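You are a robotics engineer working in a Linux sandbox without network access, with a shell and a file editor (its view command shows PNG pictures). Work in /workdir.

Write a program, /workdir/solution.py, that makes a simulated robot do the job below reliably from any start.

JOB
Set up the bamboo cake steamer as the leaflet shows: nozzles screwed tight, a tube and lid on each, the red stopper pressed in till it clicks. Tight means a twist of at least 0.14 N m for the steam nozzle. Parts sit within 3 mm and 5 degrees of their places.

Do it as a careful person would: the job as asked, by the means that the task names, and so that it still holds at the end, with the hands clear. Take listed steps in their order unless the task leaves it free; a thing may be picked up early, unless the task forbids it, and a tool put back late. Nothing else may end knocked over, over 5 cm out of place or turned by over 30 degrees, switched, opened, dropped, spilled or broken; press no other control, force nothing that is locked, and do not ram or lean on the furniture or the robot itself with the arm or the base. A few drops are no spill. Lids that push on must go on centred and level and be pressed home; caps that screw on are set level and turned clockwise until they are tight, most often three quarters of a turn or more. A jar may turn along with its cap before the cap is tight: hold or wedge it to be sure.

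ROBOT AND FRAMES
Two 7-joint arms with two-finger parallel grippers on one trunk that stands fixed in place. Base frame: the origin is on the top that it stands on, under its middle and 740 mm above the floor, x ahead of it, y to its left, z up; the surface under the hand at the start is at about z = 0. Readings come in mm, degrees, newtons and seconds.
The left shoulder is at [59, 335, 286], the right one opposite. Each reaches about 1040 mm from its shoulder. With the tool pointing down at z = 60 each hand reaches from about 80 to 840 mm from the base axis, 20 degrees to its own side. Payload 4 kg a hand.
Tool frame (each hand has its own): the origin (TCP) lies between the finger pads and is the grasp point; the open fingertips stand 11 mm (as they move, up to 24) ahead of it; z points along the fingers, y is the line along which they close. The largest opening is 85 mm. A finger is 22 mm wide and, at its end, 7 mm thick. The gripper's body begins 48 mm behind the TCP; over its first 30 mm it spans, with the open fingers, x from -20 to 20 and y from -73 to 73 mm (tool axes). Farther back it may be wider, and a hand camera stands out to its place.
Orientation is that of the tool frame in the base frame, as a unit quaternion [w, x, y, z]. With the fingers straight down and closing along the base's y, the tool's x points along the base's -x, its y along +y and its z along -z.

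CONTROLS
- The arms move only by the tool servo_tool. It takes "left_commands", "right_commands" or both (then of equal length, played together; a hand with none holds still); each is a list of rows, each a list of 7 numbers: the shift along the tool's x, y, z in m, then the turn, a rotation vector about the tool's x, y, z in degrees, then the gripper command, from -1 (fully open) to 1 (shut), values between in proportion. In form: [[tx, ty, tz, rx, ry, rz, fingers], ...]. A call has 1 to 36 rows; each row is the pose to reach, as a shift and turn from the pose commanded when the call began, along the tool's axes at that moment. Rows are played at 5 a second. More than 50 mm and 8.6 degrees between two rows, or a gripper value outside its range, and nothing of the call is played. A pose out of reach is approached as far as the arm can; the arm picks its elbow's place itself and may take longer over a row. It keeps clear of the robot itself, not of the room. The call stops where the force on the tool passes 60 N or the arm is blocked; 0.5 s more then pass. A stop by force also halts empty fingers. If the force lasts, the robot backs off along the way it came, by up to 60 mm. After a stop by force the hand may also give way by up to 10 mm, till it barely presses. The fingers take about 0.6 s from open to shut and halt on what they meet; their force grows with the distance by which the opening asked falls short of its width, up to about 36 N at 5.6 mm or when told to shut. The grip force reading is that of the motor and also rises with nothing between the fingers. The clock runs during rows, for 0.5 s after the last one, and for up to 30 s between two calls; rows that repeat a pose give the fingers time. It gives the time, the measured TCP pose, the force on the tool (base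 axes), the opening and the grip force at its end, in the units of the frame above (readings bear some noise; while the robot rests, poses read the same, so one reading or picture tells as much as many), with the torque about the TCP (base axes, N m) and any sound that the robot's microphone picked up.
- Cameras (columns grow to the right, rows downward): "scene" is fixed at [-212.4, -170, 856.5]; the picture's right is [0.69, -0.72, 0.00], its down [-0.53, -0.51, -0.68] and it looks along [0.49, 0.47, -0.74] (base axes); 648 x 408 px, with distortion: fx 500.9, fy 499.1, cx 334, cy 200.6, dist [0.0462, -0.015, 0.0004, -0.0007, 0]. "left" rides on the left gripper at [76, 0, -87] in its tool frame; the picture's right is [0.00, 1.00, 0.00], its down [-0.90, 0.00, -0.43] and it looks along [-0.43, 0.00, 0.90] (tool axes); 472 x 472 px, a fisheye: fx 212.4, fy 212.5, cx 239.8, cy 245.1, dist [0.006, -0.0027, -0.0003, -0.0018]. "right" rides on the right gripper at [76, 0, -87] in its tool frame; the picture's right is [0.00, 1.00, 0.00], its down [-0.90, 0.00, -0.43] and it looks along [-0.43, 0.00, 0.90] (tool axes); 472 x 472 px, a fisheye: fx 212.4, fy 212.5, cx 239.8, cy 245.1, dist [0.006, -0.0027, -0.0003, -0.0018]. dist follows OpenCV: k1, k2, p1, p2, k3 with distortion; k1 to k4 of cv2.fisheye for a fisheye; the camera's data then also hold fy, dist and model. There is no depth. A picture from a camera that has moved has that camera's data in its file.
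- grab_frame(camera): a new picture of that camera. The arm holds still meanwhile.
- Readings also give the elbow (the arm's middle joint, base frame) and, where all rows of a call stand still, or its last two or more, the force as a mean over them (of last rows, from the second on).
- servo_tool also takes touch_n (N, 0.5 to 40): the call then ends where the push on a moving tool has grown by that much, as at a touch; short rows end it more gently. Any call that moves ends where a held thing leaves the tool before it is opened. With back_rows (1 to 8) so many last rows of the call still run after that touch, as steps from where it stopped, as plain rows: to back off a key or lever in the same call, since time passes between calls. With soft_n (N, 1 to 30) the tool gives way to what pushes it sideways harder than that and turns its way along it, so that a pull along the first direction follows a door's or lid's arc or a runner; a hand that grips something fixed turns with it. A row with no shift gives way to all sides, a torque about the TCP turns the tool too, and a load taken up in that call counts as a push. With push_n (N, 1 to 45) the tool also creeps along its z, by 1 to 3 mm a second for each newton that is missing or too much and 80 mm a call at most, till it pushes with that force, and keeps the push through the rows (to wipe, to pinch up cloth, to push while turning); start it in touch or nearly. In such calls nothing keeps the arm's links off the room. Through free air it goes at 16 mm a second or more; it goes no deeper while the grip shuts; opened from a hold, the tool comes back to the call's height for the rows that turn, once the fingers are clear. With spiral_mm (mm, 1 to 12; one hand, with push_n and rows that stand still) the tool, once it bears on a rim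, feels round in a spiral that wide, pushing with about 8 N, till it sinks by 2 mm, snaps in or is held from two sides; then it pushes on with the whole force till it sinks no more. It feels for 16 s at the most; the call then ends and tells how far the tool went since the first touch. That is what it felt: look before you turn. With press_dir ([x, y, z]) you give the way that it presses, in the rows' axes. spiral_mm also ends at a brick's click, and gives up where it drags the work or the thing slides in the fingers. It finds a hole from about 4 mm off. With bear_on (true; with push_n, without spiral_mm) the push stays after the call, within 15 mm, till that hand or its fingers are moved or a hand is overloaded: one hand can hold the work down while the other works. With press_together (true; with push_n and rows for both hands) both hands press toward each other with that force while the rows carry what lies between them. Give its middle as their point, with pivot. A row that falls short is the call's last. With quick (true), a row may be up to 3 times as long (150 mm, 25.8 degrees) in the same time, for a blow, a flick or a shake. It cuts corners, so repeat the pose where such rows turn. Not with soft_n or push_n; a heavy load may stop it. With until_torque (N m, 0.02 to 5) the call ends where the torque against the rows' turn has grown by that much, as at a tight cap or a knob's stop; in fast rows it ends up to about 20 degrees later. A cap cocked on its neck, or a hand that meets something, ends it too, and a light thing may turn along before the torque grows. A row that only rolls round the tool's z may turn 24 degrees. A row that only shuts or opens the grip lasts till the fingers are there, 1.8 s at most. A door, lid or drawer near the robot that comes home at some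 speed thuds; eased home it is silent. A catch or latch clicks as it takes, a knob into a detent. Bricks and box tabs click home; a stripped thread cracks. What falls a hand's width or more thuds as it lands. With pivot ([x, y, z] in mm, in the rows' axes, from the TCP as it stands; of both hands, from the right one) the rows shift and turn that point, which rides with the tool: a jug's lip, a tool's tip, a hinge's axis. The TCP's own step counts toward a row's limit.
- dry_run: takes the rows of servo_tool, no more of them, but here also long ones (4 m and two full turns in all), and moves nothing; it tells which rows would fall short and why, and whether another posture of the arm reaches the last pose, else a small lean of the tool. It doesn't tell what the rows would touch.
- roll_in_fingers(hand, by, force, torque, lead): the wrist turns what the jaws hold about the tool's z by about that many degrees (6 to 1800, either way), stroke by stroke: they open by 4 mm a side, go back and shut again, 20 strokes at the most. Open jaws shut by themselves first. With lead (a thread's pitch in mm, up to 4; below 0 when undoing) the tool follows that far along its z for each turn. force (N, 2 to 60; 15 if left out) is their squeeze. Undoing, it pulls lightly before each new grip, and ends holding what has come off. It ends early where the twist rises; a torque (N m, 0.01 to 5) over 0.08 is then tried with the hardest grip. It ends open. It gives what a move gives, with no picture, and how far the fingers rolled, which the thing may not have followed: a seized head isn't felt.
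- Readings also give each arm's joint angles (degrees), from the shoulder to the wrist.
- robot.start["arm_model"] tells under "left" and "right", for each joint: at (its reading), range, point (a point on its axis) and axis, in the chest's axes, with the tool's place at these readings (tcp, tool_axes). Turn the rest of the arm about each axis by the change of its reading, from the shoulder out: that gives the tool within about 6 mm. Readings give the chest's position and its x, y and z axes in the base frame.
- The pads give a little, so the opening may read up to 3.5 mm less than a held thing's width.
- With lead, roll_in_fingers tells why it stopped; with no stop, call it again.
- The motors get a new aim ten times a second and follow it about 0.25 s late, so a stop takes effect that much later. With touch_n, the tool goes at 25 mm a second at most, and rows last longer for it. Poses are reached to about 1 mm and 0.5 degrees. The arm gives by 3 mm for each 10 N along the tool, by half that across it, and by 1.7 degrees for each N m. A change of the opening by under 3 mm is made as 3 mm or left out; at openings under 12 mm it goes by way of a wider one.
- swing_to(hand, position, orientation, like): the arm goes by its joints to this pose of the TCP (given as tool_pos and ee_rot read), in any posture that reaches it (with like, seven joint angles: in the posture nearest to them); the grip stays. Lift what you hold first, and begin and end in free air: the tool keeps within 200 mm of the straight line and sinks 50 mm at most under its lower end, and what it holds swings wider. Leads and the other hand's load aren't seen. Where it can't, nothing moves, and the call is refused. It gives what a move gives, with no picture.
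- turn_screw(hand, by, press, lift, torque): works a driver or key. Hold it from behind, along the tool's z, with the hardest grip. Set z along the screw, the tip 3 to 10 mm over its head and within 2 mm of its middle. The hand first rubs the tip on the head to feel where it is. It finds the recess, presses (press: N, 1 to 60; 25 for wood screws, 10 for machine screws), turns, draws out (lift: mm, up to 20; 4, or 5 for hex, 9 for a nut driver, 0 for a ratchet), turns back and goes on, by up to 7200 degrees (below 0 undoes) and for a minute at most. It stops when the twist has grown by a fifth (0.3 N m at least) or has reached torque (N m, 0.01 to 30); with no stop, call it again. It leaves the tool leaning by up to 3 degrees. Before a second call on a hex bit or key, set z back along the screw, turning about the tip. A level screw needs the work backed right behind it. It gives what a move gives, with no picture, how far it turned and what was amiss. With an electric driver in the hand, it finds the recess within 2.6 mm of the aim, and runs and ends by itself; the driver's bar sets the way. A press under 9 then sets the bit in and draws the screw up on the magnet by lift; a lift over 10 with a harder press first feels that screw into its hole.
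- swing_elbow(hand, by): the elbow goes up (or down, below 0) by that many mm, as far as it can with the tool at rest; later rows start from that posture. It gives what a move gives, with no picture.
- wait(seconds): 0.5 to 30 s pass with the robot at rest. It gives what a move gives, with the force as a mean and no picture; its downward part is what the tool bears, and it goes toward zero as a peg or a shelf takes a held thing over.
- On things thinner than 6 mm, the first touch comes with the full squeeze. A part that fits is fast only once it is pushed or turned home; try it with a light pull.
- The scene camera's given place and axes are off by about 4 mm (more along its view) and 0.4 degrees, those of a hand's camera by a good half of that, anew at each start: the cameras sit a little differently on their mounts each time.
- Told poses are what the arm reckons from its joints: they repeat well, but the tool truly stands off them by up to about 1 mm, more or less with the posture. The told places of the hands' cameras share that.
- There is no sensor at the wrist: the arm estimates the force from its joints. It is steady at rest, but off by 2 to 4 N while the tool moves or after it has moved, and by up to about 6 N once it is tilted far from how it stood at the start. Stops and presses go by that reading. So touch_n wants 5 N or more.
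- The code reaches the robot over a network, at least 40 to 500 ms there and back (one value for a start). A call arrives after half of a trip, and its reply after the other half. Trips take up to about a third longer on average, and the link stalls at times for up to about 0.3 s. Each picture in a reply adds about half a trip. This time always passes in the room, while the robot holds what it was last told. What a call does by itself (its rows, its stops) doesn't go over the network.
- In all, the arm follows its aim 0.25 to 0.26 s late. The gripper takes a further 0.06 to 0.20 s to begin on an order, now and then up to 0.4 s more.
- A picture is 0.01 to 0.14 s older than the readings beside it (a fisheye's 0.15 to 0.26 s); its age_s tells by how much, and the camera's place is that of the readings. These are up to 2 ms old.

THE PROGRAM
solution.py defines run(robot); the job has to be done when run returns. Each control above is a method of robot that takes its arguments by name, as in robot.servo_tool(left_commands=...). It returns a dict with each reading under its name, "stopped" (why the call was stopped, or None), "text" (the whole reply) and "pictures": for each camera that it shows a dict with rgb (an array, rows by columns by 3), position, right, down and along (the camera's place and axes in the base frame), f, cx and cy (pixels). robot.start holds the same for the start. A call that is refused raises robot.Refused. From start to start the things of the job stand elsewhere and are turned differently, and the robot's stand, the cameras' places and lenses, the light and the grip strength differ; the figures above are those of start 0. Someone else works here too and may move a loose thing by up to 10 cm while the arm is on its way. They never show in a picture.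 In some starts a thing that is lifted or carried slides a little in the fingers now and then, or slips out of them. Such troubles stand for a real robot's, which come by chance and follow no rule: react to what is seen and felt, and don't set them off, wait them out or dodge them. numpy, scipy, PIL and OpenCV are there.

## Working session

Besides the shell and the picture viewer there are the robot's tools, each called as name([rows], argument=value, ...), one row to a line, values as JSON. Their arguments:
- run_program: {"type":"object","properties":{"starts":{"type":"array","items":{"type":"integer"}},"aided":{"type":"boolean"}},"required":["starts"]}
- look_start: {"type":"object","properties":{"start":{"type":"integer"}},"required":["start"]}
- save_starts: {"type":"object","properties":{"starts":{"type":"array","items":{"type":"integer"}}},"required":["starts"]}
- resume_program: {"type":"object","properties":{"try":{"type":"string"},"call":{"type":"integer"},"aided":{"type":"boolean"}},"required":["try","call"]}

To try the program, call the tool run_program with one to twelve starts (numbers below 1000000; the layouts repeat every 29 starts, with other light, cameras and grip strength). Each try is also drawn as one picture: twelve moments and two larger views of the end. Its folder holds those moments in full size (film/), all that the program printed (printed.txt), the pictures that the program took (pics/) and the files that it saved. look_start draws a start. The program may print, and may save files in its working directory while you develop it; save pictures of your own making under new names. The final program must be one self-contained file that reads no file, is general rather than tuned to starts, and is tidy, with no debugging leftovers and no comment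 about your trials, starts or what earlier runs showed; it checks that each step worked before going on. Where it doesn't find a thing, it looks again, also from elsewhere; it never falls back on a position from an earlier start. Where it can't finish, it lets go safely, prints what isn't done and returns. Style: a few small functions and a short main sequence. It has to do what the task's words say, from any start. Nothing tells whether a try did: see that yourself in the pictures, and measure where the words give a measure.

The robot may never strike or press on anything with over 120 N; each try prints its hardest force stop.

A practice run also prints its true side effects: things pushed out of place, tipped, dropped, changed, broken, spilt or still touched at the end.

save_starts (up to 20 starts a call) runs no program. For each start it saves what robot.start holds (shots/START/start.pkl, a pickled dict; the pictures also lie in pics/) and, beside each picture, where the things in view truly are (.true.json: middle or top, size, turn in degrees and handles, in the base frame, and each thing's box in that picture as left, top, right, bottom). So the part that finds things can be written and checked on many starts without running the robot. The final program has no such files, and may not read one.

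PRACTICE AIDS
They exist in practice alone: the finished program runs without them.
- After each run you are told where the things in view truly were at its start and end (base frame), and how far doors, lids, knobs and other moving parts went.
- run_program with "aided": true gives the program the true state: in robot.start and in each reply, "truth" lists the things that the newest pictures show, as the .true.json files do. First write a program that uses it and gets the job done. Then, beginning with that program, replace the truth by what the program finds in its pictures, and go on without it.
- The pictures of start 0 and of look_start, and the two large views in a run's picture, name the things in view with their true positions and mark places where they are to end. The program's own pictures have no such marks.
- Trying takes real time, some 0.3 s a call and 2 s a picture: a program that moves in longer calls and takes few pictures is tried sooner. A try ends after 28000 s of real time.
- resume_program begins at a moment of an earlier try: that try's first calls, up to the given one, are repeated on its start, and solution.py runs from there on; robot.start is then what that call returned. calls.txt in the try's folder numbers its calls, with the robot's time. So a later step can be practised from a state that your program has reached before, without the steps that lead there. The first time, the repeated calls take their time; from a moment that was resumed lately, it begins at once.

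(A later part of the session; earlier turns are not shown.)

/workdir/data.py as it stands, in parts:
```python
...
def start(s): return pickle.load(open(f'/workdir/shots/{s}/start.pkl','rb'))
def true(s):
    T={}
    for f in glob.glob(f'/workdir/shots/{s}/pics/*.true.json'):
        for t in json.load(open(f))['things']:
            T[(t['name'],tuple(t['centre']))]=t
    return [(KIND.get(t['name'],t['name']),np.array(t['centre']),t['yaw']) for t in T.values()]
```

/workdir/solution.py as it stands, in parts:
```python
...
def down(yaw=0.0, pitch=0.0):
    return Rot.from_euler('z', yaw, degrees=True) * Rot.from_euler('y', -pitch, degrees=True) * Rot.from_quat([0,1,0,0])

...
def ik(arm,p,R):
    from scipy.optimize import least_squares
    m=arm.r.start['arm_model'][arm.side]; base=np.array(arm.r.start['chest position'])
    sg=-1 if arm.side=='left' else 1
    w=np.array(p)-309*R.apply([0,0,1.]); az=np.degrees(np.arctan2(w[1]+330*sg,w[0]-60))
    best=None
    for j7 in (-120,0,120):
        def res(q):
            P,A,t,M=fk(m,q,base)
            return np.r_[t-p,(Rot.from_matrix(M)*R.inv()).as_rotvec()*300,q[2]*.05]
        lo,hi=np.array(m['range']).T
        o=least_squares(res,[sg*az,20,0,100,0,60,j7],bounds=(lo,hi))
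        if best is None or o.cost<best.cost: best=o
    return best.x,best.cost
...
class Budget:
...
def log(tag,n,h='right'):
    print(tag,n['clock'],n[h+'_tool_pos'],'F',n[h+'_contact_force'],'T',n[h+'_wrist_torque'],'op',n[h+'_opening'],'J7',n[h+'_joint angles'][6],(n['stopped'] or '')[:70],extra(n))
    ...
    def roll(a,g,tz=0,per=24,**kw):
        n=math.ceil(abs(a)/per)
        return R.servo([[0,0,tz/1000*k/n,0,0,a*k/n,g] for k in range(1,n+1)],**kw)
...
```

View /workdir/pics/a.png

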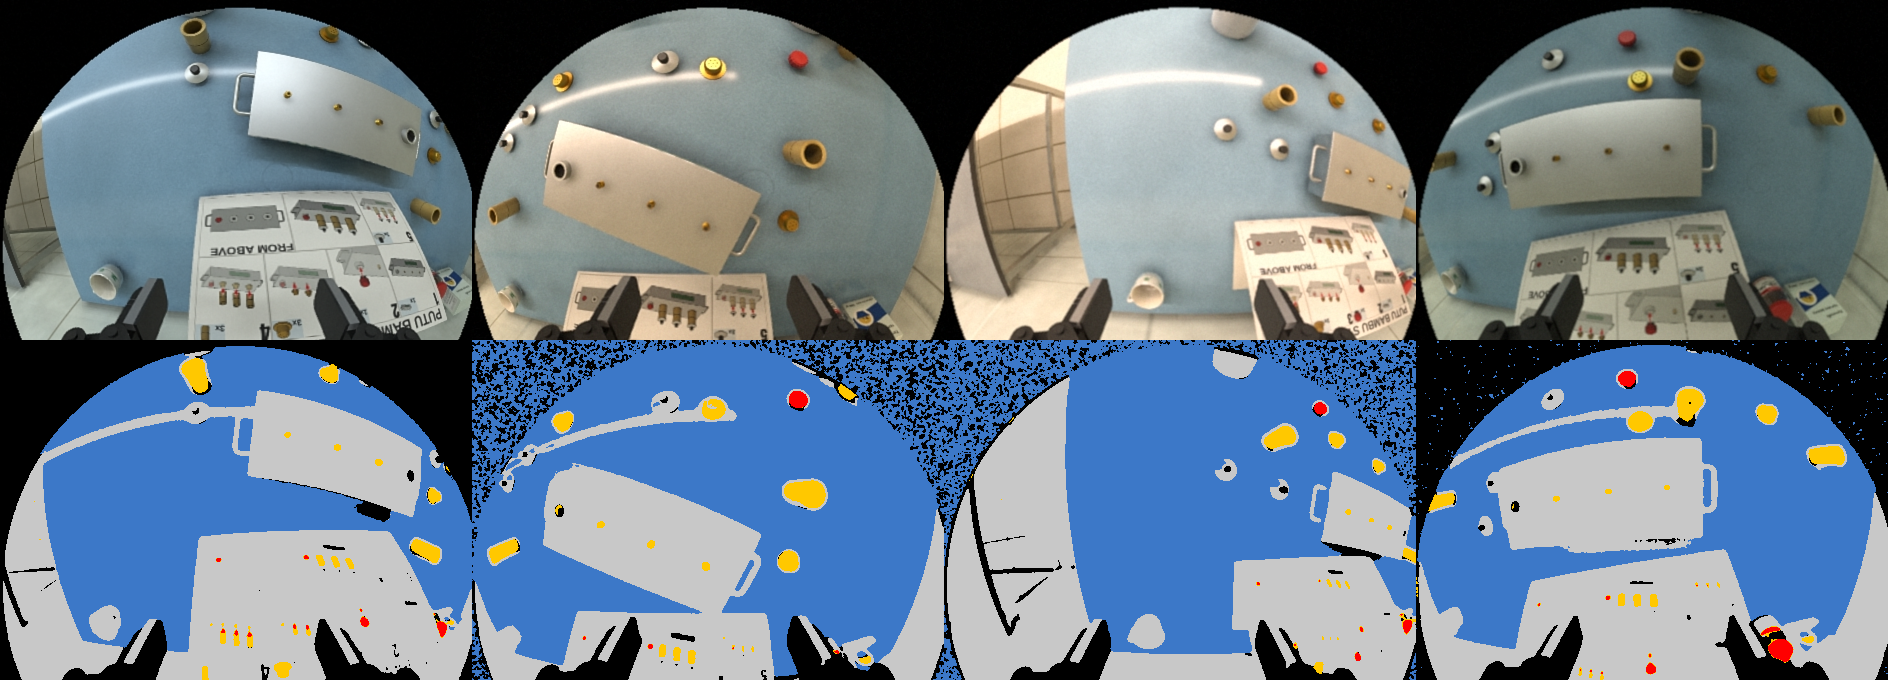

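```bash
mkdir -p /workdir/src; cd /workdir
cat > src/a_head.py <<'E'
"""Sets up the bamboo cake steamer in the leaflet's order: stopper, nozzles, tubes, lids.

Lengths are in mm and angles in degrees. A hand's pose is [x, y, z, yaw, pitch]: yaw is the bearing
of its camera side, and pitch leans it about the closing line (above 0 with the camera side down).
"""
from collections import namedtuple
from itertools import permutations, product

import cv2
import numpy as np
from scipy.ndimage import map_coordinates, maximum_filter
from scipy.optimize import least_squares
from scipy.spatial.transform import Rotation

# Every part is round: a stack of bands (lower height, its radius, upper height, its radius, colour).
BANDS = {
    "stopper": [(0, 10, 12, 10, "dark"), (12, 15.7, 26, 15.7, "red"), (26, 15.7, 29, 13, "red")],
    "nozzle": [(0, 21, 5.5, 21, "yellow"), (5.5, 14.5, 24, 14.5, "yellow"), (24, 14.5, 27, 11.5, "yellow")],
    "tube": [(0, 21, 80, 21, "bamboo"), (80.1, 15, 80.1, 15, "dark")],
    "lid": [(0, 13.5, 8, 13.5, "steel"), (8, 22.5, 10, 22.5, "steel"), (10, 22.5, 17, 8, "steel"),
            (17, 8, 34, 8, "knob")],
    "stud": [(0, 5, 10, 5, "yellow"), (10, 5, 12, 3.5, "yellow")],
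    "neck": [(0, 15, 14, 15, "steel"), (14.1, 11, 14.1, 11, "dark")],
}
LYING = {"stopper": (90, 180), "nozzle": (109, 180), "tube": (90,), "lid": (121, 180)}  # leans at rest

# The chest, along its length from its middle.
PLATE_Z, PLATE_HALF = 81.0, (162.0, 73.0)
NECK, STUDS = 128.0, (54.0, -26.0, -106.0)

E
cat > src/b_vision.py <<'E'

# ---------------------------------------------------------------- shapes and pictures

def turn(axes, angles):
    return Rotation.from_euler(axes, angles, degrees=True).as_matrix()


def heading(yaw):
    return np.array([np.cos(np.radians(yaw)), np.sin(np.radians(yaw)), 0.0])


def gap(a, b):
    """Level distance between two points."""
    return float(np.hypot(a[0] - b[0], a[1] - b[1]))


def band_points(band, count=48):
    angles = np.linspace(0, 2 * np.pi, count, endpoint=False)
    return np.vstack([np.c_[r * np.cos(angles), r * np.sin(angles), np.full(count, z)]
                      for z, r in (band[0:2], band[2:4])])


class Part:
    """A round thing whose axis starts at foot and leans from upright toward a bearing."""

    def __init__(self, kind, foot, lean=0.0, bearing=0.0):
        self.kind, self.foot, self.lean, self.bearing = kind, np.array(foot, float), lean, bearing
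        self.axes = turn("ZY", [bearing, lean])
        self.length = BANDS[kind][-1][2]
        self.middle = self.at(self.length / 2)

    @classmethod
    def resting(cls, kind, middle, floor=0.0, lean=0.0, bearing=0.0):
        """The part at rest on a level surface, with its middle over a given point."""
        part = cls(kind, (0, 0, 0), lean, bearing)
        return part.moved([*(middle[:2] - part.middle[:2]), floor - part.points()[:, 2].min()])

    def at(self, height):
        return self.foot + height * self.axes[:, 2]

    def place(self, local):
        return self.foot + local @ self.axes.T

    def points(self):
        return self.place(np.vstack([band_points(band, 8) for band in BANDS[self.kind]]))

    def moved(self, shift, lean=0.0, bearing=0.0):
        return Part(self.kind, self.foot + shift, self.lean + lean, self.bearing + bearing)


def along_chest(chest, offset, z):
    """The point at a given height over the middle line of the chest, which is (x, y, yaw)."""
    return np.array([chest[0], chest[1], z]) + offset * heading(chest[2])


def on_plate(chest, point):
    return bool(np.all(np.abs((point - along_chest(chest, 0, 0)) @ turn("z", chest[2]))[:2] < PLATE_HALF))


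class View:
    """A picture of a hand's fisheye, with its colours told apart relative to that of the table."""

    def __init__(self, picture):
        self.picture = picture
        self.mount(np.zeros(6))
        shades = np.log(cv2.GaussianBlur(picture["rgb"].astype(np.float32), (0, 0), 0.7) + 6)
        warm, light = shades[..., 0] - shades[..., 2], shades.mean(axis=2)
        lit = light > np.percentile(light, 85) - 0.7
        shades -= np.median(shades[lit & (warm < np.percentile(warm[lit], 12) + 0.06)], axis=0)
        warm, red, light = shades[..., 0] - shades[..., 2], shades[..., 0] - shades[..., 1], shades.mean(axis=2)
        self.warm, self.light, self.layers = warm, light, (warm, red, light)
        table = (warm < 0.16) & (red < 0.1) & (light > -1.0)
        is_red = (red > 0.55) & (red > 0.62 * warm)
        yellow, dark = (warm > 0.62) & ~is_red, light < -0.55
        plain = ~(table | yellow | is_red)
        knob = plain & (dark | (cv2.morphologyEx(light, cv2.MORPH_BLACKHAT, np.ones((15, 15))) > 0.45))
        masks = dict(table=table, red=is_red, yellow=yellow, dark=dark, knob=knob, bamboo=yellow | (dark & ~table),
                     steel=plain & ~dark)
        self.masks = {name: mask.astype(np.float32) for name, mask in masks.items()}

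    def mount(self, error):
        """Corrects the told place of the camera by a shift and a turn in its own axes."""
        told = np.array([self.picture[name] for name in ("right", "down", "along")])
        self.eye = self.picture["position"] + error[:3] @ told
        self.axes = Rotation.from_rotvec(error[3:], degrees=True).as_matrix() @ told
        return self

    def stretch(self, angle):
        return np.polyval([*self.picture["dist"][::-1], 1], angle ** 2)

    def project(self, points):
        lens, local = self.picture, (points - self.eye) @ self.axes.T
        aside = np.hypot(local[..., 0], local[..., 1]) + 1e-9
        angle = np.minimum(np.arctan2(aside, local[..., 2]), 1.6)
        scale = angle * self.stretch(angle) / aside
        return local[..., :2] * scale[..., None] * (lens["f"], lens["fy"]) + (lens["cx"], lens["cy"])

    def locate(self, pixel, z):
        """Where the ray of a pixel meets the height z."""
        lens = self.picture
        flat = (np.array(pixel) - (lens["cx"], lens["cy"])) / (lens["f"], lens["fy"])
        angle = radius = np.hypot(*flat) + 1e-9
        for _ in range(4):
            angle = radius / self.stretch(angle)
        ray = np.r_[flat / radius * np.sin(angle), np.cos(angle)] @ self.axes
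        return self.eye + ray * (z - self.eye[2]) / min(ray[2], -1e-3)

    def scale(self, point):
        """Pixels for each mm at a point."""
        return self.picture["f"] / np.linalg.norm(point - self.eye)

    def share(self, colour, points):
        """How far each of the points shows in a colour."""
        return sample(self.masks[colour], self.project(points))

    def outlines(self, part):
        """The convex outline of each band, the farthest first: (colour, points on the part, pixels)."""
        level = (self.eye - part.foot) @ part.axes[:, 2]
        found = []
        for band in sorted(BANDS[part.kind], key=lambda band: -max(band[0] - level, level - band[2])):
            local = band_points(band)
            pixels = self.project(part.place(local)).astype(np.float32)
            hull = cv2.convexHull(pixels, returnPoints=False)[:, 0]
            found.append((band[4], local[hull], pixels[hull]))
        return found


def sample(image, pixels):
    return map_coordinates(image, [pixels[..., 1], pixels[..., 0]], order=1)


def peaks(image, size, least):
    """Pixels of the local maxima of an image, the highest first."""
    found = np.argwhere((image == maximum_filter(image, size)) & (image > least))
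    return found[np.argsort(-image[tuple(found.T)])][:, ::-1]


# ---------------------------------------------------------------- finding things

def match(view, part, ground, search):
    """Slides the part's outline over the picture by up to search mm: (score 0 to 1, the part at its best)."""
    outlines, scale = view.outlines(part), view.scale(part.middle)
    pixels = np.vstack([outline[2] for outline in outlines])
    rim, reach = max(2, round(4 * scale)), round(search * scale)
    corner = np.floor(pixels.min(axis=0)).astype(int) - rim - 2
    size = np.ceil(pixels.max(axis=0)).astype(int) + rim + 3 - corner
    colours = sorted({outline[0] for outline in outlines}) + [ground]
    labels = np.zeros(size[::-1], np.uint8)
    for colour, _, outline in outlines:
        cv2.fillConvexPoly(labels, np.int32((outline - corner) * 16), colours.index(colour) + 1, shift=4)
    distance = cv2.distanceTransform(np.uint8(labels == 0), cv2.DIST_L2, 3)
    regions = [labels == index for index in range(1, len(colours))] + [(distance > 1) & (distance <= rim + 1)]
    window = np.float32([[1, 0, reach - corner[0]], [0, 1, reach - corner[1]]])
    score = 1.0
    for colour, region in zip(colours, regions):
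        if region.sum() > 0.06 * np.count_nonzero(labels):
            patch = cv2.warpAffine(view.masks[colour], window, tuple(map(int, size + 2 * reach)))
            score = score * cv2.matchTemplate(patch, np.float32(region) / region.sum(), cv2.TM_CCORR)
    _, best, _, shift = cv2.minMaxLoc(score)
    middle = view.locate(view.project(part.middle) + shift - reach, part.middle[2])
    return best, part.moved(middle - part.middle)


def guesses(view, kind, seed, chest):
    """Matches a kind of part near a pixel: standing and, if that fits badly, lying every way."""
    up = chest is not None and on_plate(chest, view.locate(seed, PLATE_Z + 15))
    floor, ground = (PLATE_Z, "steel") if up else (0.0, "table")

    def attempt(lean, bearing):
        middle = view.locate(seed, Part.resting(kind, np.zeros(3), floor, lean).middle[2])
        return match(view, Part.resting(kind, middle, floor, lean, bearing), ground, 28)

    score, part = attempt(0, 0)
    if score < 0.7:
        lying = [attempt(lean, bearing) for lean in LYING[kind] for bearing in range(0, 360 if lean < 180 else 1, 20)]
        score, part = max([(score, part)] + [(fit - 0.08, part) for fit, part in lying], key=lambda pair: pair[0])
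    return match(view, part, ground, 6) if view.eye[2] - part.middle[2] > 40 else (0.0, part)


def find_parts(view, chest):
    """The parts that a picture shows on the table or on the chest, each with its score."""
    found = []
    for colour, kinds, width in (("yellow", ("tube", "nozzle"), 8), ("red", ("stopper",), 6), ("knob", ("lid",), 2)):
        depth = cv2.GaussianBlur(cv2.distanceTransform(np.uint8(view.masks[colour]), cv2.DIST_L2, 3), (0, 0), 1)
        for seed in peaks(depth, 11, 0.7):
            spot = view.locate(seed, 20)
            around = spot + 45 * np.array([heading(yaw) for yaw in range(0, 360, 20)])
            grounded = view.share("table", around).mean() > 0.3 or (
                chest is not None and on_plate(chest, view.locate(seed, PLATE_Z + 15)))
            if (grounded and gap(spot, view.eye) < 1.6 * view.eye[2]
                    and 0.5 * width < depth[seed[1], seed[0]] / view.scale(spot) < 6 * width):
                found += [guesses(view, kind, seed, chest) for kind in kinds]
    parts, taken = [], np.zeros(view.light.shape, np.uint8)
    for score, part in sorted(found, key=lambda pair: -pair[0]):
        area = cv2.fillConvexPoly(np.zeros_like(taken), cv2.convexHull(np.int32(view.project(part.points()))), 1)
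        if score > 0.4 and np.count_nonzero(area & taken) < 0.35 * area.sum():
            parts.append((score, part))
            taken |= area
    return parts


def find_chest(view):
    """Looks for three brass studs and a dark neck in a row on a plain plate: (score, chest)."""
    brass = view.warm - cv2.medianBlur(np.uint8(np.clip(view.warm * 100, 0, 255)), 21) / 100
    spots = [view.locate(pixel, PLATE_Z + 6) for pixel in peaks(brass, 9, 0.15)[:80]]
    brass, hole = maximum_filter(brass, 5), maximum_filter(view.masks["dark"], 5)
    plate = np.array([(x, y, 0) for x in np.linspace(-145, 145, 12) for y in (-55, -30, 30, 55)])
    beyond = np.array([(x, y, 0) for x in np.linspace(-145, 145, 12) for y in (-100, 100)])
    best = (0.0, None)
    for first, last in permutations(spots, 2):
        if abs(gap(first, last) - (STUDS[0] - STUDS[2])) < 10:
            yaw = np.degrees(np.arctan2(*(first - last)[1::-1]))
            chest = np.r_[((first + last) / 2 - STUDS[1] * heading(yaw))[:2], yaw]
            centre, axes = along_chest(chest, 0, PLATE_Z), turn("z", yaw)
            studs = view.project(np.array([along_chest(chest, offset, PLATE_Z + 6) for offset in STUDS]))
            neck = view.project(along_chest(chest, NECK, PLATE_Z + 14)[None])
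            score = (min(sample(brass, studs).min() / 0.25, 1) * sample(hole, neck)[0]
                     * view.share("steel", centre + plate @ axes.T).mean()
                     * min(view.share("table", centre + beyond @ axes.T).mean() / 0.3, 1))
            best = max(best, (score, chest), key=lambda pair: pair[0])
    return best


def edges(view, part, search):
    """Pairs the part's outline with the nearest sharp edges: (points on the part, normals, edge pixels)."""
    outlines, points, normals = view.outlines(part), [], []
    for index, (colour, local, pixels) in enumerate(outlines):
        covers = [other[2] for k, other in enumerate(outlines) if k > index or (k < index and other[0] == colour)]
        for a, b, p, q in zip(local, np.roll(local, -1, axis=0), pixels, np.roll(pixels, -1, axis=0)):
            length = np.linalg.norm(q - p) + 1e-6
            normal = np.array([q[1] - p[1], p[0] - q[0]]) / length
            count = max(1, round(length / 3))
            for t in (np.arange(count) + 0.5) / count:
                outside = tuple(map(float, p + t * (q - p) + normal))
                if all(cv2.pointPolygonTest(cover, outside, False) < 0 for cover in covers):
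                    points.append(a + t * (b - a))
                    normals.append(normal)
    points, normals = np.array(points), np.array(normals)
    steps = np.arange(-search - 1, search + 1.01, 0.25)
    lines = view.project(part.place(points))[:, None] + steps[:, None] * normals[:, None]
    profiles = np.array([weight * sample(layer, lines) for weight, layer in zip((1, 1, 0.6), view.layers)])
    slope = np.linalg.norm(profiles[..., 8:] - profiles[..., :-8], axis=0)
    steps, rows = steps[4:-4], np.arange(len(points))
    best = np.argmax(slope * np.exp(-0.5 * (steps / search) ** 2), axis=1)
    weights = np.maximum(slope - 0.7 * slope[rows, best, None], 0) * (np.abs(steps - steps[best, None]) <= 1.5)
    offset = weights @ steps / (weights.sum(axis=1) + 1e-9)
    sharp = (slope[rows, best] > 0.08) & (np.abs(steps[best]) < search)
    found = view.project(part.place(points)) + offset[:, None] * normals
    return points[sharp], normals[sharp], found[sharp], len(points)


def fit_edges(model, spread, searches=(5, 3, 2)):
    """Finds the values, about 0 within spread, for which the (view, part) pairs of model(values) lie on the
    pictures' edges. Gives them and the share of the outlines that then has an edge within a pixel."""
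    spread = np.array(spread, float)
    values = np.zeros(len(spread))
    for search in searches:
        pairs = [edges(view, part, search) for view, part in model(values)]

        def misses(trial):
            return np.concatenate([((view.project(part.place(points)) - found) * normals).sum(axis=1)
                                   for (view, part), (points, normals, found, _) in zip(model(trial), pairs)])

        values = least_squares(lambda trial: np.r_[misses(trial), trial / spread], values, loss="cauchy",
                               f_scale=search / 4, x_scale=spread, max_nfev=12).x
    return values, np.count_nonzero(np.abs(misses(values)) < 1) / sum(pair[3] for pair in pairs)


def refine(view, part):
    """The part's exact place in a close picture, and how well it fits there."""
    def shifted(values):
        return part.moved([*values[:2], 0], bearing=values[2])

    values, quality = fit_edges(lambda values: [(view, shifted(values))], (10, 10, 20))
    return shifted(values), quality

E
cat > build.sh <<'E'
#!/bin/bash
# build.sh [dev file]  -> solution.py
cd /workdir; cat src/[a-z]_*.py > core.py; cp core.py solution.py; [ -n "$1" ] && cat $1 >> solution.py; python3 -m py_compile solution.py
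E
chmod +x build.sh; ./build.sh
cat > t_det.py <<'E'
from core import *; from data import *; import time,sys
tot=miss=fp=0; errs=[]; lo=[]
for s in range(29):
    st=start(s); T=true(s); seen=set(); ch=[t for t in T if t[0]=='chest'][0]; line=''
    for h in('left','right'):
        t0=time.time(); v=View(st['pictures'][h]); sc,c=find_chest(v); t1=time.time()
        line+=f' | {h} chest {sc:.2f}'+(f' e={gap(c,ch[1]):.0f},{(c[2]-ch[2]+180)%360-180:.0f}' if c is not None else '')
        P=find_parts(v,np.r_[ch[1][:2],ch[2]]); line+=f' t={t1-t0:.1f},{time.time()-t1:.1f}'
        for sc,p in P:
            m=[(gap(p.middle,t[1]),i) for i,t in enumerate(T) if t[0]==p.kind]; d,i=min(m)
            if d<20 and p.lean==0: seen.add(i); errs.append(d); lo.append((p.kind,sc))
            else: fp+=1; line+=f' FP({p.kind},{sc:.2f},{p.middle.round()},{p.lean},d={d:.0f})'
    ms=[(t[0],*t[1][:2].astype(int).tolist()) for i,t in enumerate(T) if t[0] in LYING and i not in seen]; miss+=len(ms)
    print(s,line,'MISS',ms)
print(miss,fp,np.percentile(errs,[50,90,100]))
for k in LYING: print(k,np.percentile([s for a,s in lo if a==k],[5,25,50,90]).round(2))
E
python3 t_det.py
```

```text
Traceback (most recent call last):
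  File "/workdir/t_det.py", line 8, in <module>
    P=find_parts(v,np.r_[ch[1][:2],ch[2]]); line+=f' t={t1-t0:.1f},{time.time()-t1:.1f}'
  File "/workdir/core.py", line 222, in find_parts
    found += [guesses(view, kind, seed, chest) for kind in kinds]
              ~~~~~~~^^^^^^^^^^^^^^^^^^^^^^^^^
  File "/workdir/core.py", line 203, in guesses
    score, part = attempt(0, 0)
                  ~~~~~~~^^^^^^
  File "/workdir/core.py", line 201, in attempt
    return match(view, Part.resting(kind, middle, floor, lean, bearing), ground, 28)
  File "/workdir/core.py", line 188, in match
    score = score * cv2.matchTemplate(patch, np.float32(region) / region.sum(), cv2.TM_CCORR)
                    ~~~~~~~~~~~~~~~~~^^^^^^^^^^^^^^^^^^^^^^^^^^^^^^^^^^^^^^^^^^^^^^^^^^^^^^^^
cv2.error: OpenCV(4.12.0) /io/opencv/modules/imgproc/src/templmatch.cpp:1168: error: (-215:Assertion failed) (depth == CV_8U || depth == CV_32F) && type == _templ.type() && _img.dims() <= 2 in function 'matchTemplate'
```

```bash
cd /workdir; ls -la; cat build.sh; for f in src/*.py; do echo "=== $f"; cat $f; done
```

```text
total 112
drwxr-xr-x  8 agent agent  4096 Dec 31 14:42 .
drwxr-xr-x 22 root  root   4096 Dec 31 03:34 ..
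drwxr-xr-x  2 agent agent  4096 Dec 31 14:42 __pycache__
-rwxr-xr-x  1 agent agent   189 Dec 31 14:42 build.sh
-rw-r--r--  1 agent agent  1167 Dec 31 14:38 cls.py
-rw-r--r--  1 agent agent 15831 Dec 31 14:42 core.py
-rw-r--r--  1 agent agent   508 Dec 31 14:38 data.py
-rw-r--r--  1 agent agent   881 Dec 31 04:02 kin.py
-rw-r--r--  1 agent agent  4328 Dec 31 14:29 lib0.py
-rw-r--r--  1 agent agent   387 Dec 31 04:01 m.py
-rw-r--r--  1 agent agent   755 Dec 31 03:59 mont.py
-rw-r--r--  1 agent agent   833 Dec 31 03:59 ov.py
drwxr-xr-x  2 agent agent  4096 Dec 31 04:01 pics
drwxr-xr-x  9 agent agent  4096 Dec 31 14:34 runs
drwxr-xr-x 31 agent agent  4096 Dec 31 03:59 shots
-rw-r--r--  1 agent agent 15831 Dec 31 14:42 solution.py
drwxr-xr-x  2 agent agent  4096 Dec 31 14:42 src
drwxr-xr-x  3 agent agent  4096 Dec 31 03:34 start0
-rw-r--r--  1 agent agent  1104 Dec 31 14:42 t_det.py
-rw-r--r--  1 agent agent  1326 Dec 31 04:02 vis.py
#!/bin/bash
# build.sh [dev file]  -> solution.py
cd /workdir; cat src/[a-z]_*.py > core.py; cp core.py solution.py; [ -n "$1" ] && cat $1 >> solution.py; python3 -m py_compile solution.py
=== src/a_head.py
"""Sets up the bamboo cake steamer in the leaflet's order: stopper, nozzles, tubes, lids.

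Lengths are in mm and angles in degrees. A hand's pose is [x, y, z, yaw, pitch]: yaw is the bearing
of its camera side, and pitch leans it about the closing line (above 0 with the camera side down).
"""
from collections import namedtuple
from itertools import permutations, product

import cv2
import numpy as np
from scipy.ndimage import map_coordinates, maximum_filter
from scipy.optimize import least_squares
from scipy.spatial.transform import Rotation

# Every part is round: a stack of bands (lower height, its radius, upper height, its radius, colour).
BANDS = {
    "stopper": [(0, 10, 12, 10, "dark"), (12, 15.7, 26, 15.7, "red"), (26, 15.7, 29, 13, "red")],
    "nozzle": [(0, 21, 5.5, 21, "yellow"), (5.5, 14.5, 24, 14.5, "yellow"), (24, 14.5, 27, 11.5, "yellow")],
    "tube": [(0, 21, 80, 21, "bamboo"), (80.1, 15, 80.1, 15, "dark")],
    "lid": [(0, 13.5, 8, 13.5, "steel"), (8, 22.5, 10, 22.5, "steel"), (10, 22.5, 17, 8, "steel"),
            (17, 8, 34, 8, "knob")],
    "stud": [(0, 5, 10, 5, "yellow"), (10, 5, 12, 3.5, "yellow")],
    "neck": [(0, 15, 14, 15, "steel"), (14.1, 11, 14.1, 11, "dark")],
}
LYING = {"stopper": (90, 180), "nozzle": (109, 180), "tube": (90,), "lid": (121, 180)}  # leans at rest

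# The chest, along its length from its middle.
PLATE_Z, PLATE_HALF = 81.0, (162.0, 73.0)
NECK, STUDS = 128.0, (54.0, -26.0, -106.0)

=== src/b_vision.py

# ---------------------------------------------------------------- shapes and pictures

def turn(axes, angles):
    return Rotation.from_euler(axes, angles, degrees=True).as_matrix()


def heading(yaw):
    return np.array([np.cos(np.radians(yaw)), np.sin(np.radians(yaw)), 0.0])


def gap(a, b):
    """Level distance between two points."""
    return float(np.hypot(a[0] - b[0], a[1] - b[1]))


def band_points(band, count=48):
    angles = np.linspace(0, 2 * np.pi, count, endpoint=False)
    return np.vstack([np.c_[r * np.cos(angles), r * np.sin(angles), np.full(count, z)]
                      for z, r in (band[0:2], band[2:4])])


class Part:
    """A round thing whose axis starts at foot and leans from upright toward a bearing."""

    def __init__(self, kind, foot, lean=0.0, bearing=0.0):
        self.kind, self.foot, self.lean, self.bearing = kind, np.array(foot, float), lean, bearing
        self.axes = turn("ZY", [bearing, lean])
        self.length = BANDS[kind][-1][2]
        self.middle = self.at(self.length / 2)

    @classmethod
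    def resting(cls, kind, middle, floor=0.0, lean=0.0, bearing=0.0):
        """The part at rest on a level surface, with its middle over a given point."""
        part = cls(kind, (0, 0, 0), lean, bearing)
        return part.moved([*(middle[:2] - part.middle[:2]), floor - part.points()[:, 2].min()])

    def at(self, height):
        return self.foot + height * self.axes[:, 2]

    def place(self, local):
        return self.foot + local @ self.axes.T

    def points(self):
        return self.place(np.vstack([band_points(band, 8) for band in BANDS[self.kind]]))

    def moved(self, shift, lean=0.0, bearing=0.0):
        return Part(self.kind, self.foot + shift, self.lean + lean, self.bearing + bearing)


def along_chest(chest, offset, z):
    """The point at a given height over the middle line of the chest, which is (x, y, yaw)."""
    return np.array([chest[0], chest[1], z]) + offset * heading(chest[2])


def on_plate(chest, point):
    return bool(np.all(np.abs((point - along_chest(chest, 0, 0)) @ turn("z", chest[2]))[:2] < PLATE_HALF))


class View:
    """A picture of a hand's fisheye, with its colours told apart relative to that of the table."""

    def __init__(self, picture):
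        self.picture = picture
        self.mount(np.zeros(6))
        shades = np.log(cv2.GaussianBlur(picture["rgb"].astype(np.float32), (0, 0), 0.7) + 6)
        warm, light = shades[..., 0] - shades[..., 2], shades.mean(axis=2)
        lit = light > np.percentile(light, 85) - 0.7
        shades -= np.median(shades[lit & (warm < np.percentile(warm[lit], 12) + 0.06)], axis=0)
        warm, red, light = shades[..., 0] - shades[..., 2], shades[..., 0] - shades[..., 1], shades.mean(axis=2)
        self.warm, self.light, self.layers = warm, light, (warm, red, light)
        table = (warm < 0.16) & (red < 0.1) & (light > -1.0)
        is_red = (red > 0.55) & (red > 0.62 * warm)
        yellow, dark = (warm > 0.62) & ~is_red, light < -0.55
        plain = ~(table | yellow | is_red)
        knob = plain & (dark | (cv2.morphologyEx(light, cv2.MORPH_BLACKHAT, np.ones((15, 15))) > 0.45))
        masks = dict(table=table, red=is_red, yellow=yellow, dark=dark, knob=knob, bamboo=yellow | (dark & ~table),
                     steel=plain & ~dark)
        self.masks = {name: mask.astype(np.float32) for name, mask in masks.items()}

    def mount(self, error):
        """Corrects the told place of the camera by a shift and a turn in its own axes."""
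        told = np.array([self.picture[name] for name in ("right", "down", "along")])
        self.eye = self.picture["position"] + error[:3] @ told
        self.axes = Rotation.from_rotvec(error[3:], degrees=True).as_matrix() @ told
        return self

    def stretch(self, angle):
        return np.polyval([*self.picture["dist"][::-1], 1], angle ** 2)

    def project(self, points):
        lens, local = self.picture, (points - self.eye) @ self.axes.T
        aside = np.hypot(local[..., 0], local[..., 1]) + 1e-9
        angle = np.minimum(np.arctan2(aside, local[..., 2]), 1.6)
        scale = angle * self.stretch(angle) / aside
        return local[..., :2] * scale[..., None] * (lens["f"], lens["fy"]) + (lens["cx"], lens["cy"])

    def locate(self, pixel, z):
        """Where the ray of a pixel meets the height z."""
        lens = self.picture
        flat = (np.array(pixel) - (lens["cx"], lens["cy"])) / (lens["f"], lens["fy"])
        angle = radius = np.hypot(*flat) + 1e-9
        for _ in range(4):
            angle = radius / self.stretch(angle)
        ray = np.r_[flat / radius * np.sin(angle), np.cos(angle)] @ self.axes
        return self.eye + ray * (z - self.eye[2]) / min(ray[2], -1e-3)

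    def scale(self, point):
        """Pixels for each mm at a point."""
        return self.picture["f"] / np.linalg.norm(point - self.eye)

    def share(self, colour, points):
        """How far each of the points shows in a colour."""
        return sample(self.masks[colour], self.project(points))

    def outlines(self, part):
        """The convex outline of each band, the farthest first: (colour, points on the part, pixels)."""
        level = (self.eye - part.foot) @ part.axes[:, 2]
        found = []
        for band in sorted(BANDS[part.kind], key=lambda band: -max(band[0] - level, level - band[2])):
            local = band_points(band)
            pixels = self.project(part.place(local)).astype(np.float32)
            hull = cv2.convexHull(pixels, returnPoints=False)[:, 0]
            found.append((band[4], local[hull], pixels[hull]))
        return found


def sample(image, pixels):
    return map_coordinates(image, [pixels[..., 1], pixels[..., 0]], order=1)


def peaks(image, size, least):
    """Pixels of the local maxima of an image, the highest first."""
    found = np.argwhere((image == maximum_filter(image, size)) & (image > least))
    return found[np.argsort(-image[tuple(found.T)])][:, ::-1]


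# ---------------------------------------------------------------- finding things

def match(view, part, ground, search):
    """Slides the part's outline over the picture by up to search mm: (score 0 to 1, the part at its best)."""
    outlines, scale = view.outlines(part), view.scale(part.middle)
    pixels = np.vstack([outline[2] for outline in outlines])
    rim, reach = max(2, round(4 * scale)), round(search * scale)
    corner = np.floor(pixels.min(axis=0)).astype(int) - rim - 2
    size = np.ceil(pixels.max(axis=0)).astype(int) + rim + 3 - corner
    colours = sorted({outline[0] for outline in outlines}) + [ground]
    labels = np.zeros(size[::-1], np.uint8)
    for colour, _, outline in outlines:
        cv2.fillConvexPoly(labels, np.int32((outline - corner) * 16), colours.index(colour) + 1, shift=4)
    distance = cv2.distanceTransform(np.uint8(labels == 0), cv2.DIST_L2, 3)
    regions = [labels == index for index in range(1, len(colours))] + [(distance > 1) & (distance <= rim + 1)]
    window = np.float32([[1, 0, reach - corner[0]], [0, 1, reach - corner[1]]])
    score = 1.0
    for colour, region in zip(colours, regions):
        if region.sum() > 0.06 * np.count_nonzero(labels):
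            patch = cv2.warpAffine(view.masks[colour], window, tuple(map(int, size + 2 * reach)))
            score = score * cv2.matchTemplate(patch, np.float32(region) / region.sum(), cv2.TM_CCORR)
    _, best, _, shift = cv2.minMaxLoc(score)
    middle = view.locate(view.project(part.middle) + shift - reach, part.middle[2])
    return best, part.moved(middle - part.middle)


def guesses(view, kind, seed, chest):
    """Matches a kind of part near a pixel: standing and, if that fits badly, lying every way."""
    up = chest is not None and on_plate(chest, view.locate(seed, PLATE_Z + 15))
    floor, ground = (PLATE_Z, "steel") if up else (0.0, "table")

    def attempt(lean, bearing):
        middle = view.locate(seed, Part.resting(kind, np.zeros(3), floor, lean).middle[2])
        return match(view, Part.resting(kind, middle, floor, lean, bearing), ground, 28)

    score, part = attempt(0, 0)
    if score < 0.7:
        lying = [attempt(lean, bearing) for lean in LYING[kind] for bearing in range(0, 360 if lean < 180 else 1, 20)]
        score, part = max([(score, part)] + [(fit - 0.08, part) for fit, part in lying], key=lambda pair: pair[0])
    return match(view, part, ground, 6) if view.eye[2] - part.middle[2] > 40 else (0.0, part)


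def find_parts(view, chest):
    """The parts that a picture shows on the table or on the chest, each with its score."""
    found = []
    for colour, kinds, width in (("yellow", ("tube", "nozzle"), 8), ("red", ("stopper",), 6), ("knob", ("lid",), 2)):
        depth = cv2.GaussianBlur(cv2.distanceTransform(np.uint8(view.masks[colour]), cv2.DIST_L2, 3), (0, 0), 1)
        for seed in peaks(depth, 11, 0.7):
            spot = view.locate(seed, 20)
            around = spot + 45 * np.array([heading(yaw) for yaw in range(0, 360, 20)])
            grounded = view.share("table", around).mean() > 0.3 or (
                chest is not None and on_plate(chest, view.locate(seed, PLATE_Z + 15)))
            if (grounded and gap(spot, view.eye) < 1.6 * view.eye[2]
                    and 0.5 * width < depth[seed[1], seed[0]] / view.scale(spot) < 6 * width):
                found += [guesses(view, kind, seed, chest) for kind in kinds]
    parts, taken = [], np.zeros(view.light.shape, np.uint8)
    for score, part in sorted(found, key=lambda pair: -pair[0]):
        area = cv2.fillConvexPoly(np.zeros_like(taken), cv2.convexHull(np.int32(view.project(part.points()))), 1)
        if score > 0.4 and np.count_nonzero(area & taken) < 0.35 * area.sum():
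            parts.append((score, part))
            taken |= area
    return parts


def find_chest(view):
    """Looks for three brass studs and a dark neck in a row on a plain plate: (score, chest)."""
    brass = view.warm - cv2.medianBlur(np.uint8(np.clip(view.warm * 100, 0, 255)), 21) / 100
    spots = [view.locate(pixel, PLATE_Z + 6) for pixel in peaks(brass, 9, 0.15)[:80]]
    brass, hole = maximum_filter(brass, 5), maximum_filter(view.masks["dark"], 5)
    plate = np.array([(x, y, 0) for x in np.linspace(-145, 145, 12) for y in (-55, -30, 30, 55)])
    beyond = np.array([(x, y, 0) for x in np.linspace(-145, 145, 12) for y in (-100, 100)])
    best = (0.0, None)
    for first, last in permutations(spots, 2):
        if abs(gap(first, last) - (STUDS[0] - STUDS[2])) < 10:
            yaw = np.degrees(np.arctan2(*(first - last)[1::-1]))
            chest = np.r_[((first + last) / 2 - STUDS[1] * heading(yaw))[:2], yaw]
            centre, axes = along_chest(chest, 0, PLATE_Z), turn("z", yaw)
            studs = view.project(np.array([along_chest(chest, offset, PLATE_Z + 6) for offset in STUDS]))
            neck = view.project(along_chest(chest, NECK, PLATE_Z + 14)[None])
            score = (min(sample(brass, studs).min() / 0.25, 1) * sample(hole, neck)[0]
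                     * view.share("steel", centre + plate @ axes.T).mean()
                     * min(view.share("table", centre + beyond @ axes.T).mean() / 0.3, 1))
            best = max(best, (score, chest), key=lambda pair: pair[0])
    return best


def edges(view, part, search):
    """Pairs the part's outline with the nearest sharp edges: (points on the part, normals, edge pixels)."""
    outlines, points, normals = view.outlines(part), [], []
    for index, (colour, local, pixels) in enumerate(outlines):
        covers = [other[2] for k, other in enumerate(outlines) if k > index or (k < index and other[0] == colour)]
        for a, b, p, q in zip(local, np.roll(local, -1, axis=0), pixels, np.roll(pixels, -1, axis=0)):
            length = np.linalg.norm(q - p) + 1e-6
            normal = np.array([q[1] - p[1], p[0] - q[0]]) / length
            count = max(1, round(length / 3))
            for t in (np.arange(count) + 0.5) / count:
                outside = tuple(map(float, p + t * (q - p) + normal))
                if all(cv2.pointPolygonTest(cover, outside, False) < 0 for cover in covers):
                    points.append(a + t * (b - a))
                    normals.append(normal)
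    points, normals = np.array(points), np.array(normals)
    steps = np.arange(-search - 1, search + 1.01, 0.25)
    lines = view.project(part.place(points))[:, None] + steps[:, None] * normals[:, None]
    profiles = np.array([weight * sample(layer, lines) for weight, layer in zip((1, 1, 0.6), view.layers)])
    slope = np.linalg.norm(profiles[..., 8:] - profiles[..., :-8], axis=0)
    steps, rows = steps[4:-4], np.arange(len(points))
    best = np.argmax(slope * np.exp(-0.5 * (steps / search) ** 2), axis=1)
    weights = np.maximum(slope - 0.7 * slope[rows, best, None], 0) * (np.abs(steps - steps[best, None]) <= 1.5)
    offset = weights @ steps / (weights.sum(axis=1) + 1e-9)
    sharp = (slope[rows, best] > 0.08) & (np.abs(steps[best]) < search)
    found = view.project(part.place(points)) + offset[:, None] * normals
    return points[sharp], normals[sharp], found[sharp], len(points)


def fit_edges(model, spread, searches=(5, 3, 2)):
    """Finds the values, about 0 within spread, for which the (view, part) pairs of model(values) lie on the
    pictures' edges. Gives them and the share of the outlines that then has an edge within a pixel."""
    spread = np.array(spread, float)
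    values = np.zeros(len(spread))
    for search in searches:
        pairs = [edges(view, part, search) for view, part in model(values)]

        def misses(trial):
            return np.concatenate([((view.project(part.place(points)) - found) * normals).sum(axis=1)
                                   for (view, part), (points, normals, found, _) in zip(model(trial), pairs)])

        values = least_squares(lambda trial: np.r_[misses(trial), trial / spread], values, loss="cauchy",
                               f_scale=search / 4, x_scale=spread, max_nfev=12).x
    return values, np.count_nonzero(np.abs(misses(values)) < 1) / sum(pair[3] for pair in pairs)


def refine(view, part):
    """The part's exact place in a close picture, and how well it fits there."""
    def shifted(values):
        return part.moved([*values[:2], 0], bearing=values[2])

    values, quality = fit_edges(lambda values: [(view, shifted(values))], (10, 10, 20))
    return shifted(values), quality
```

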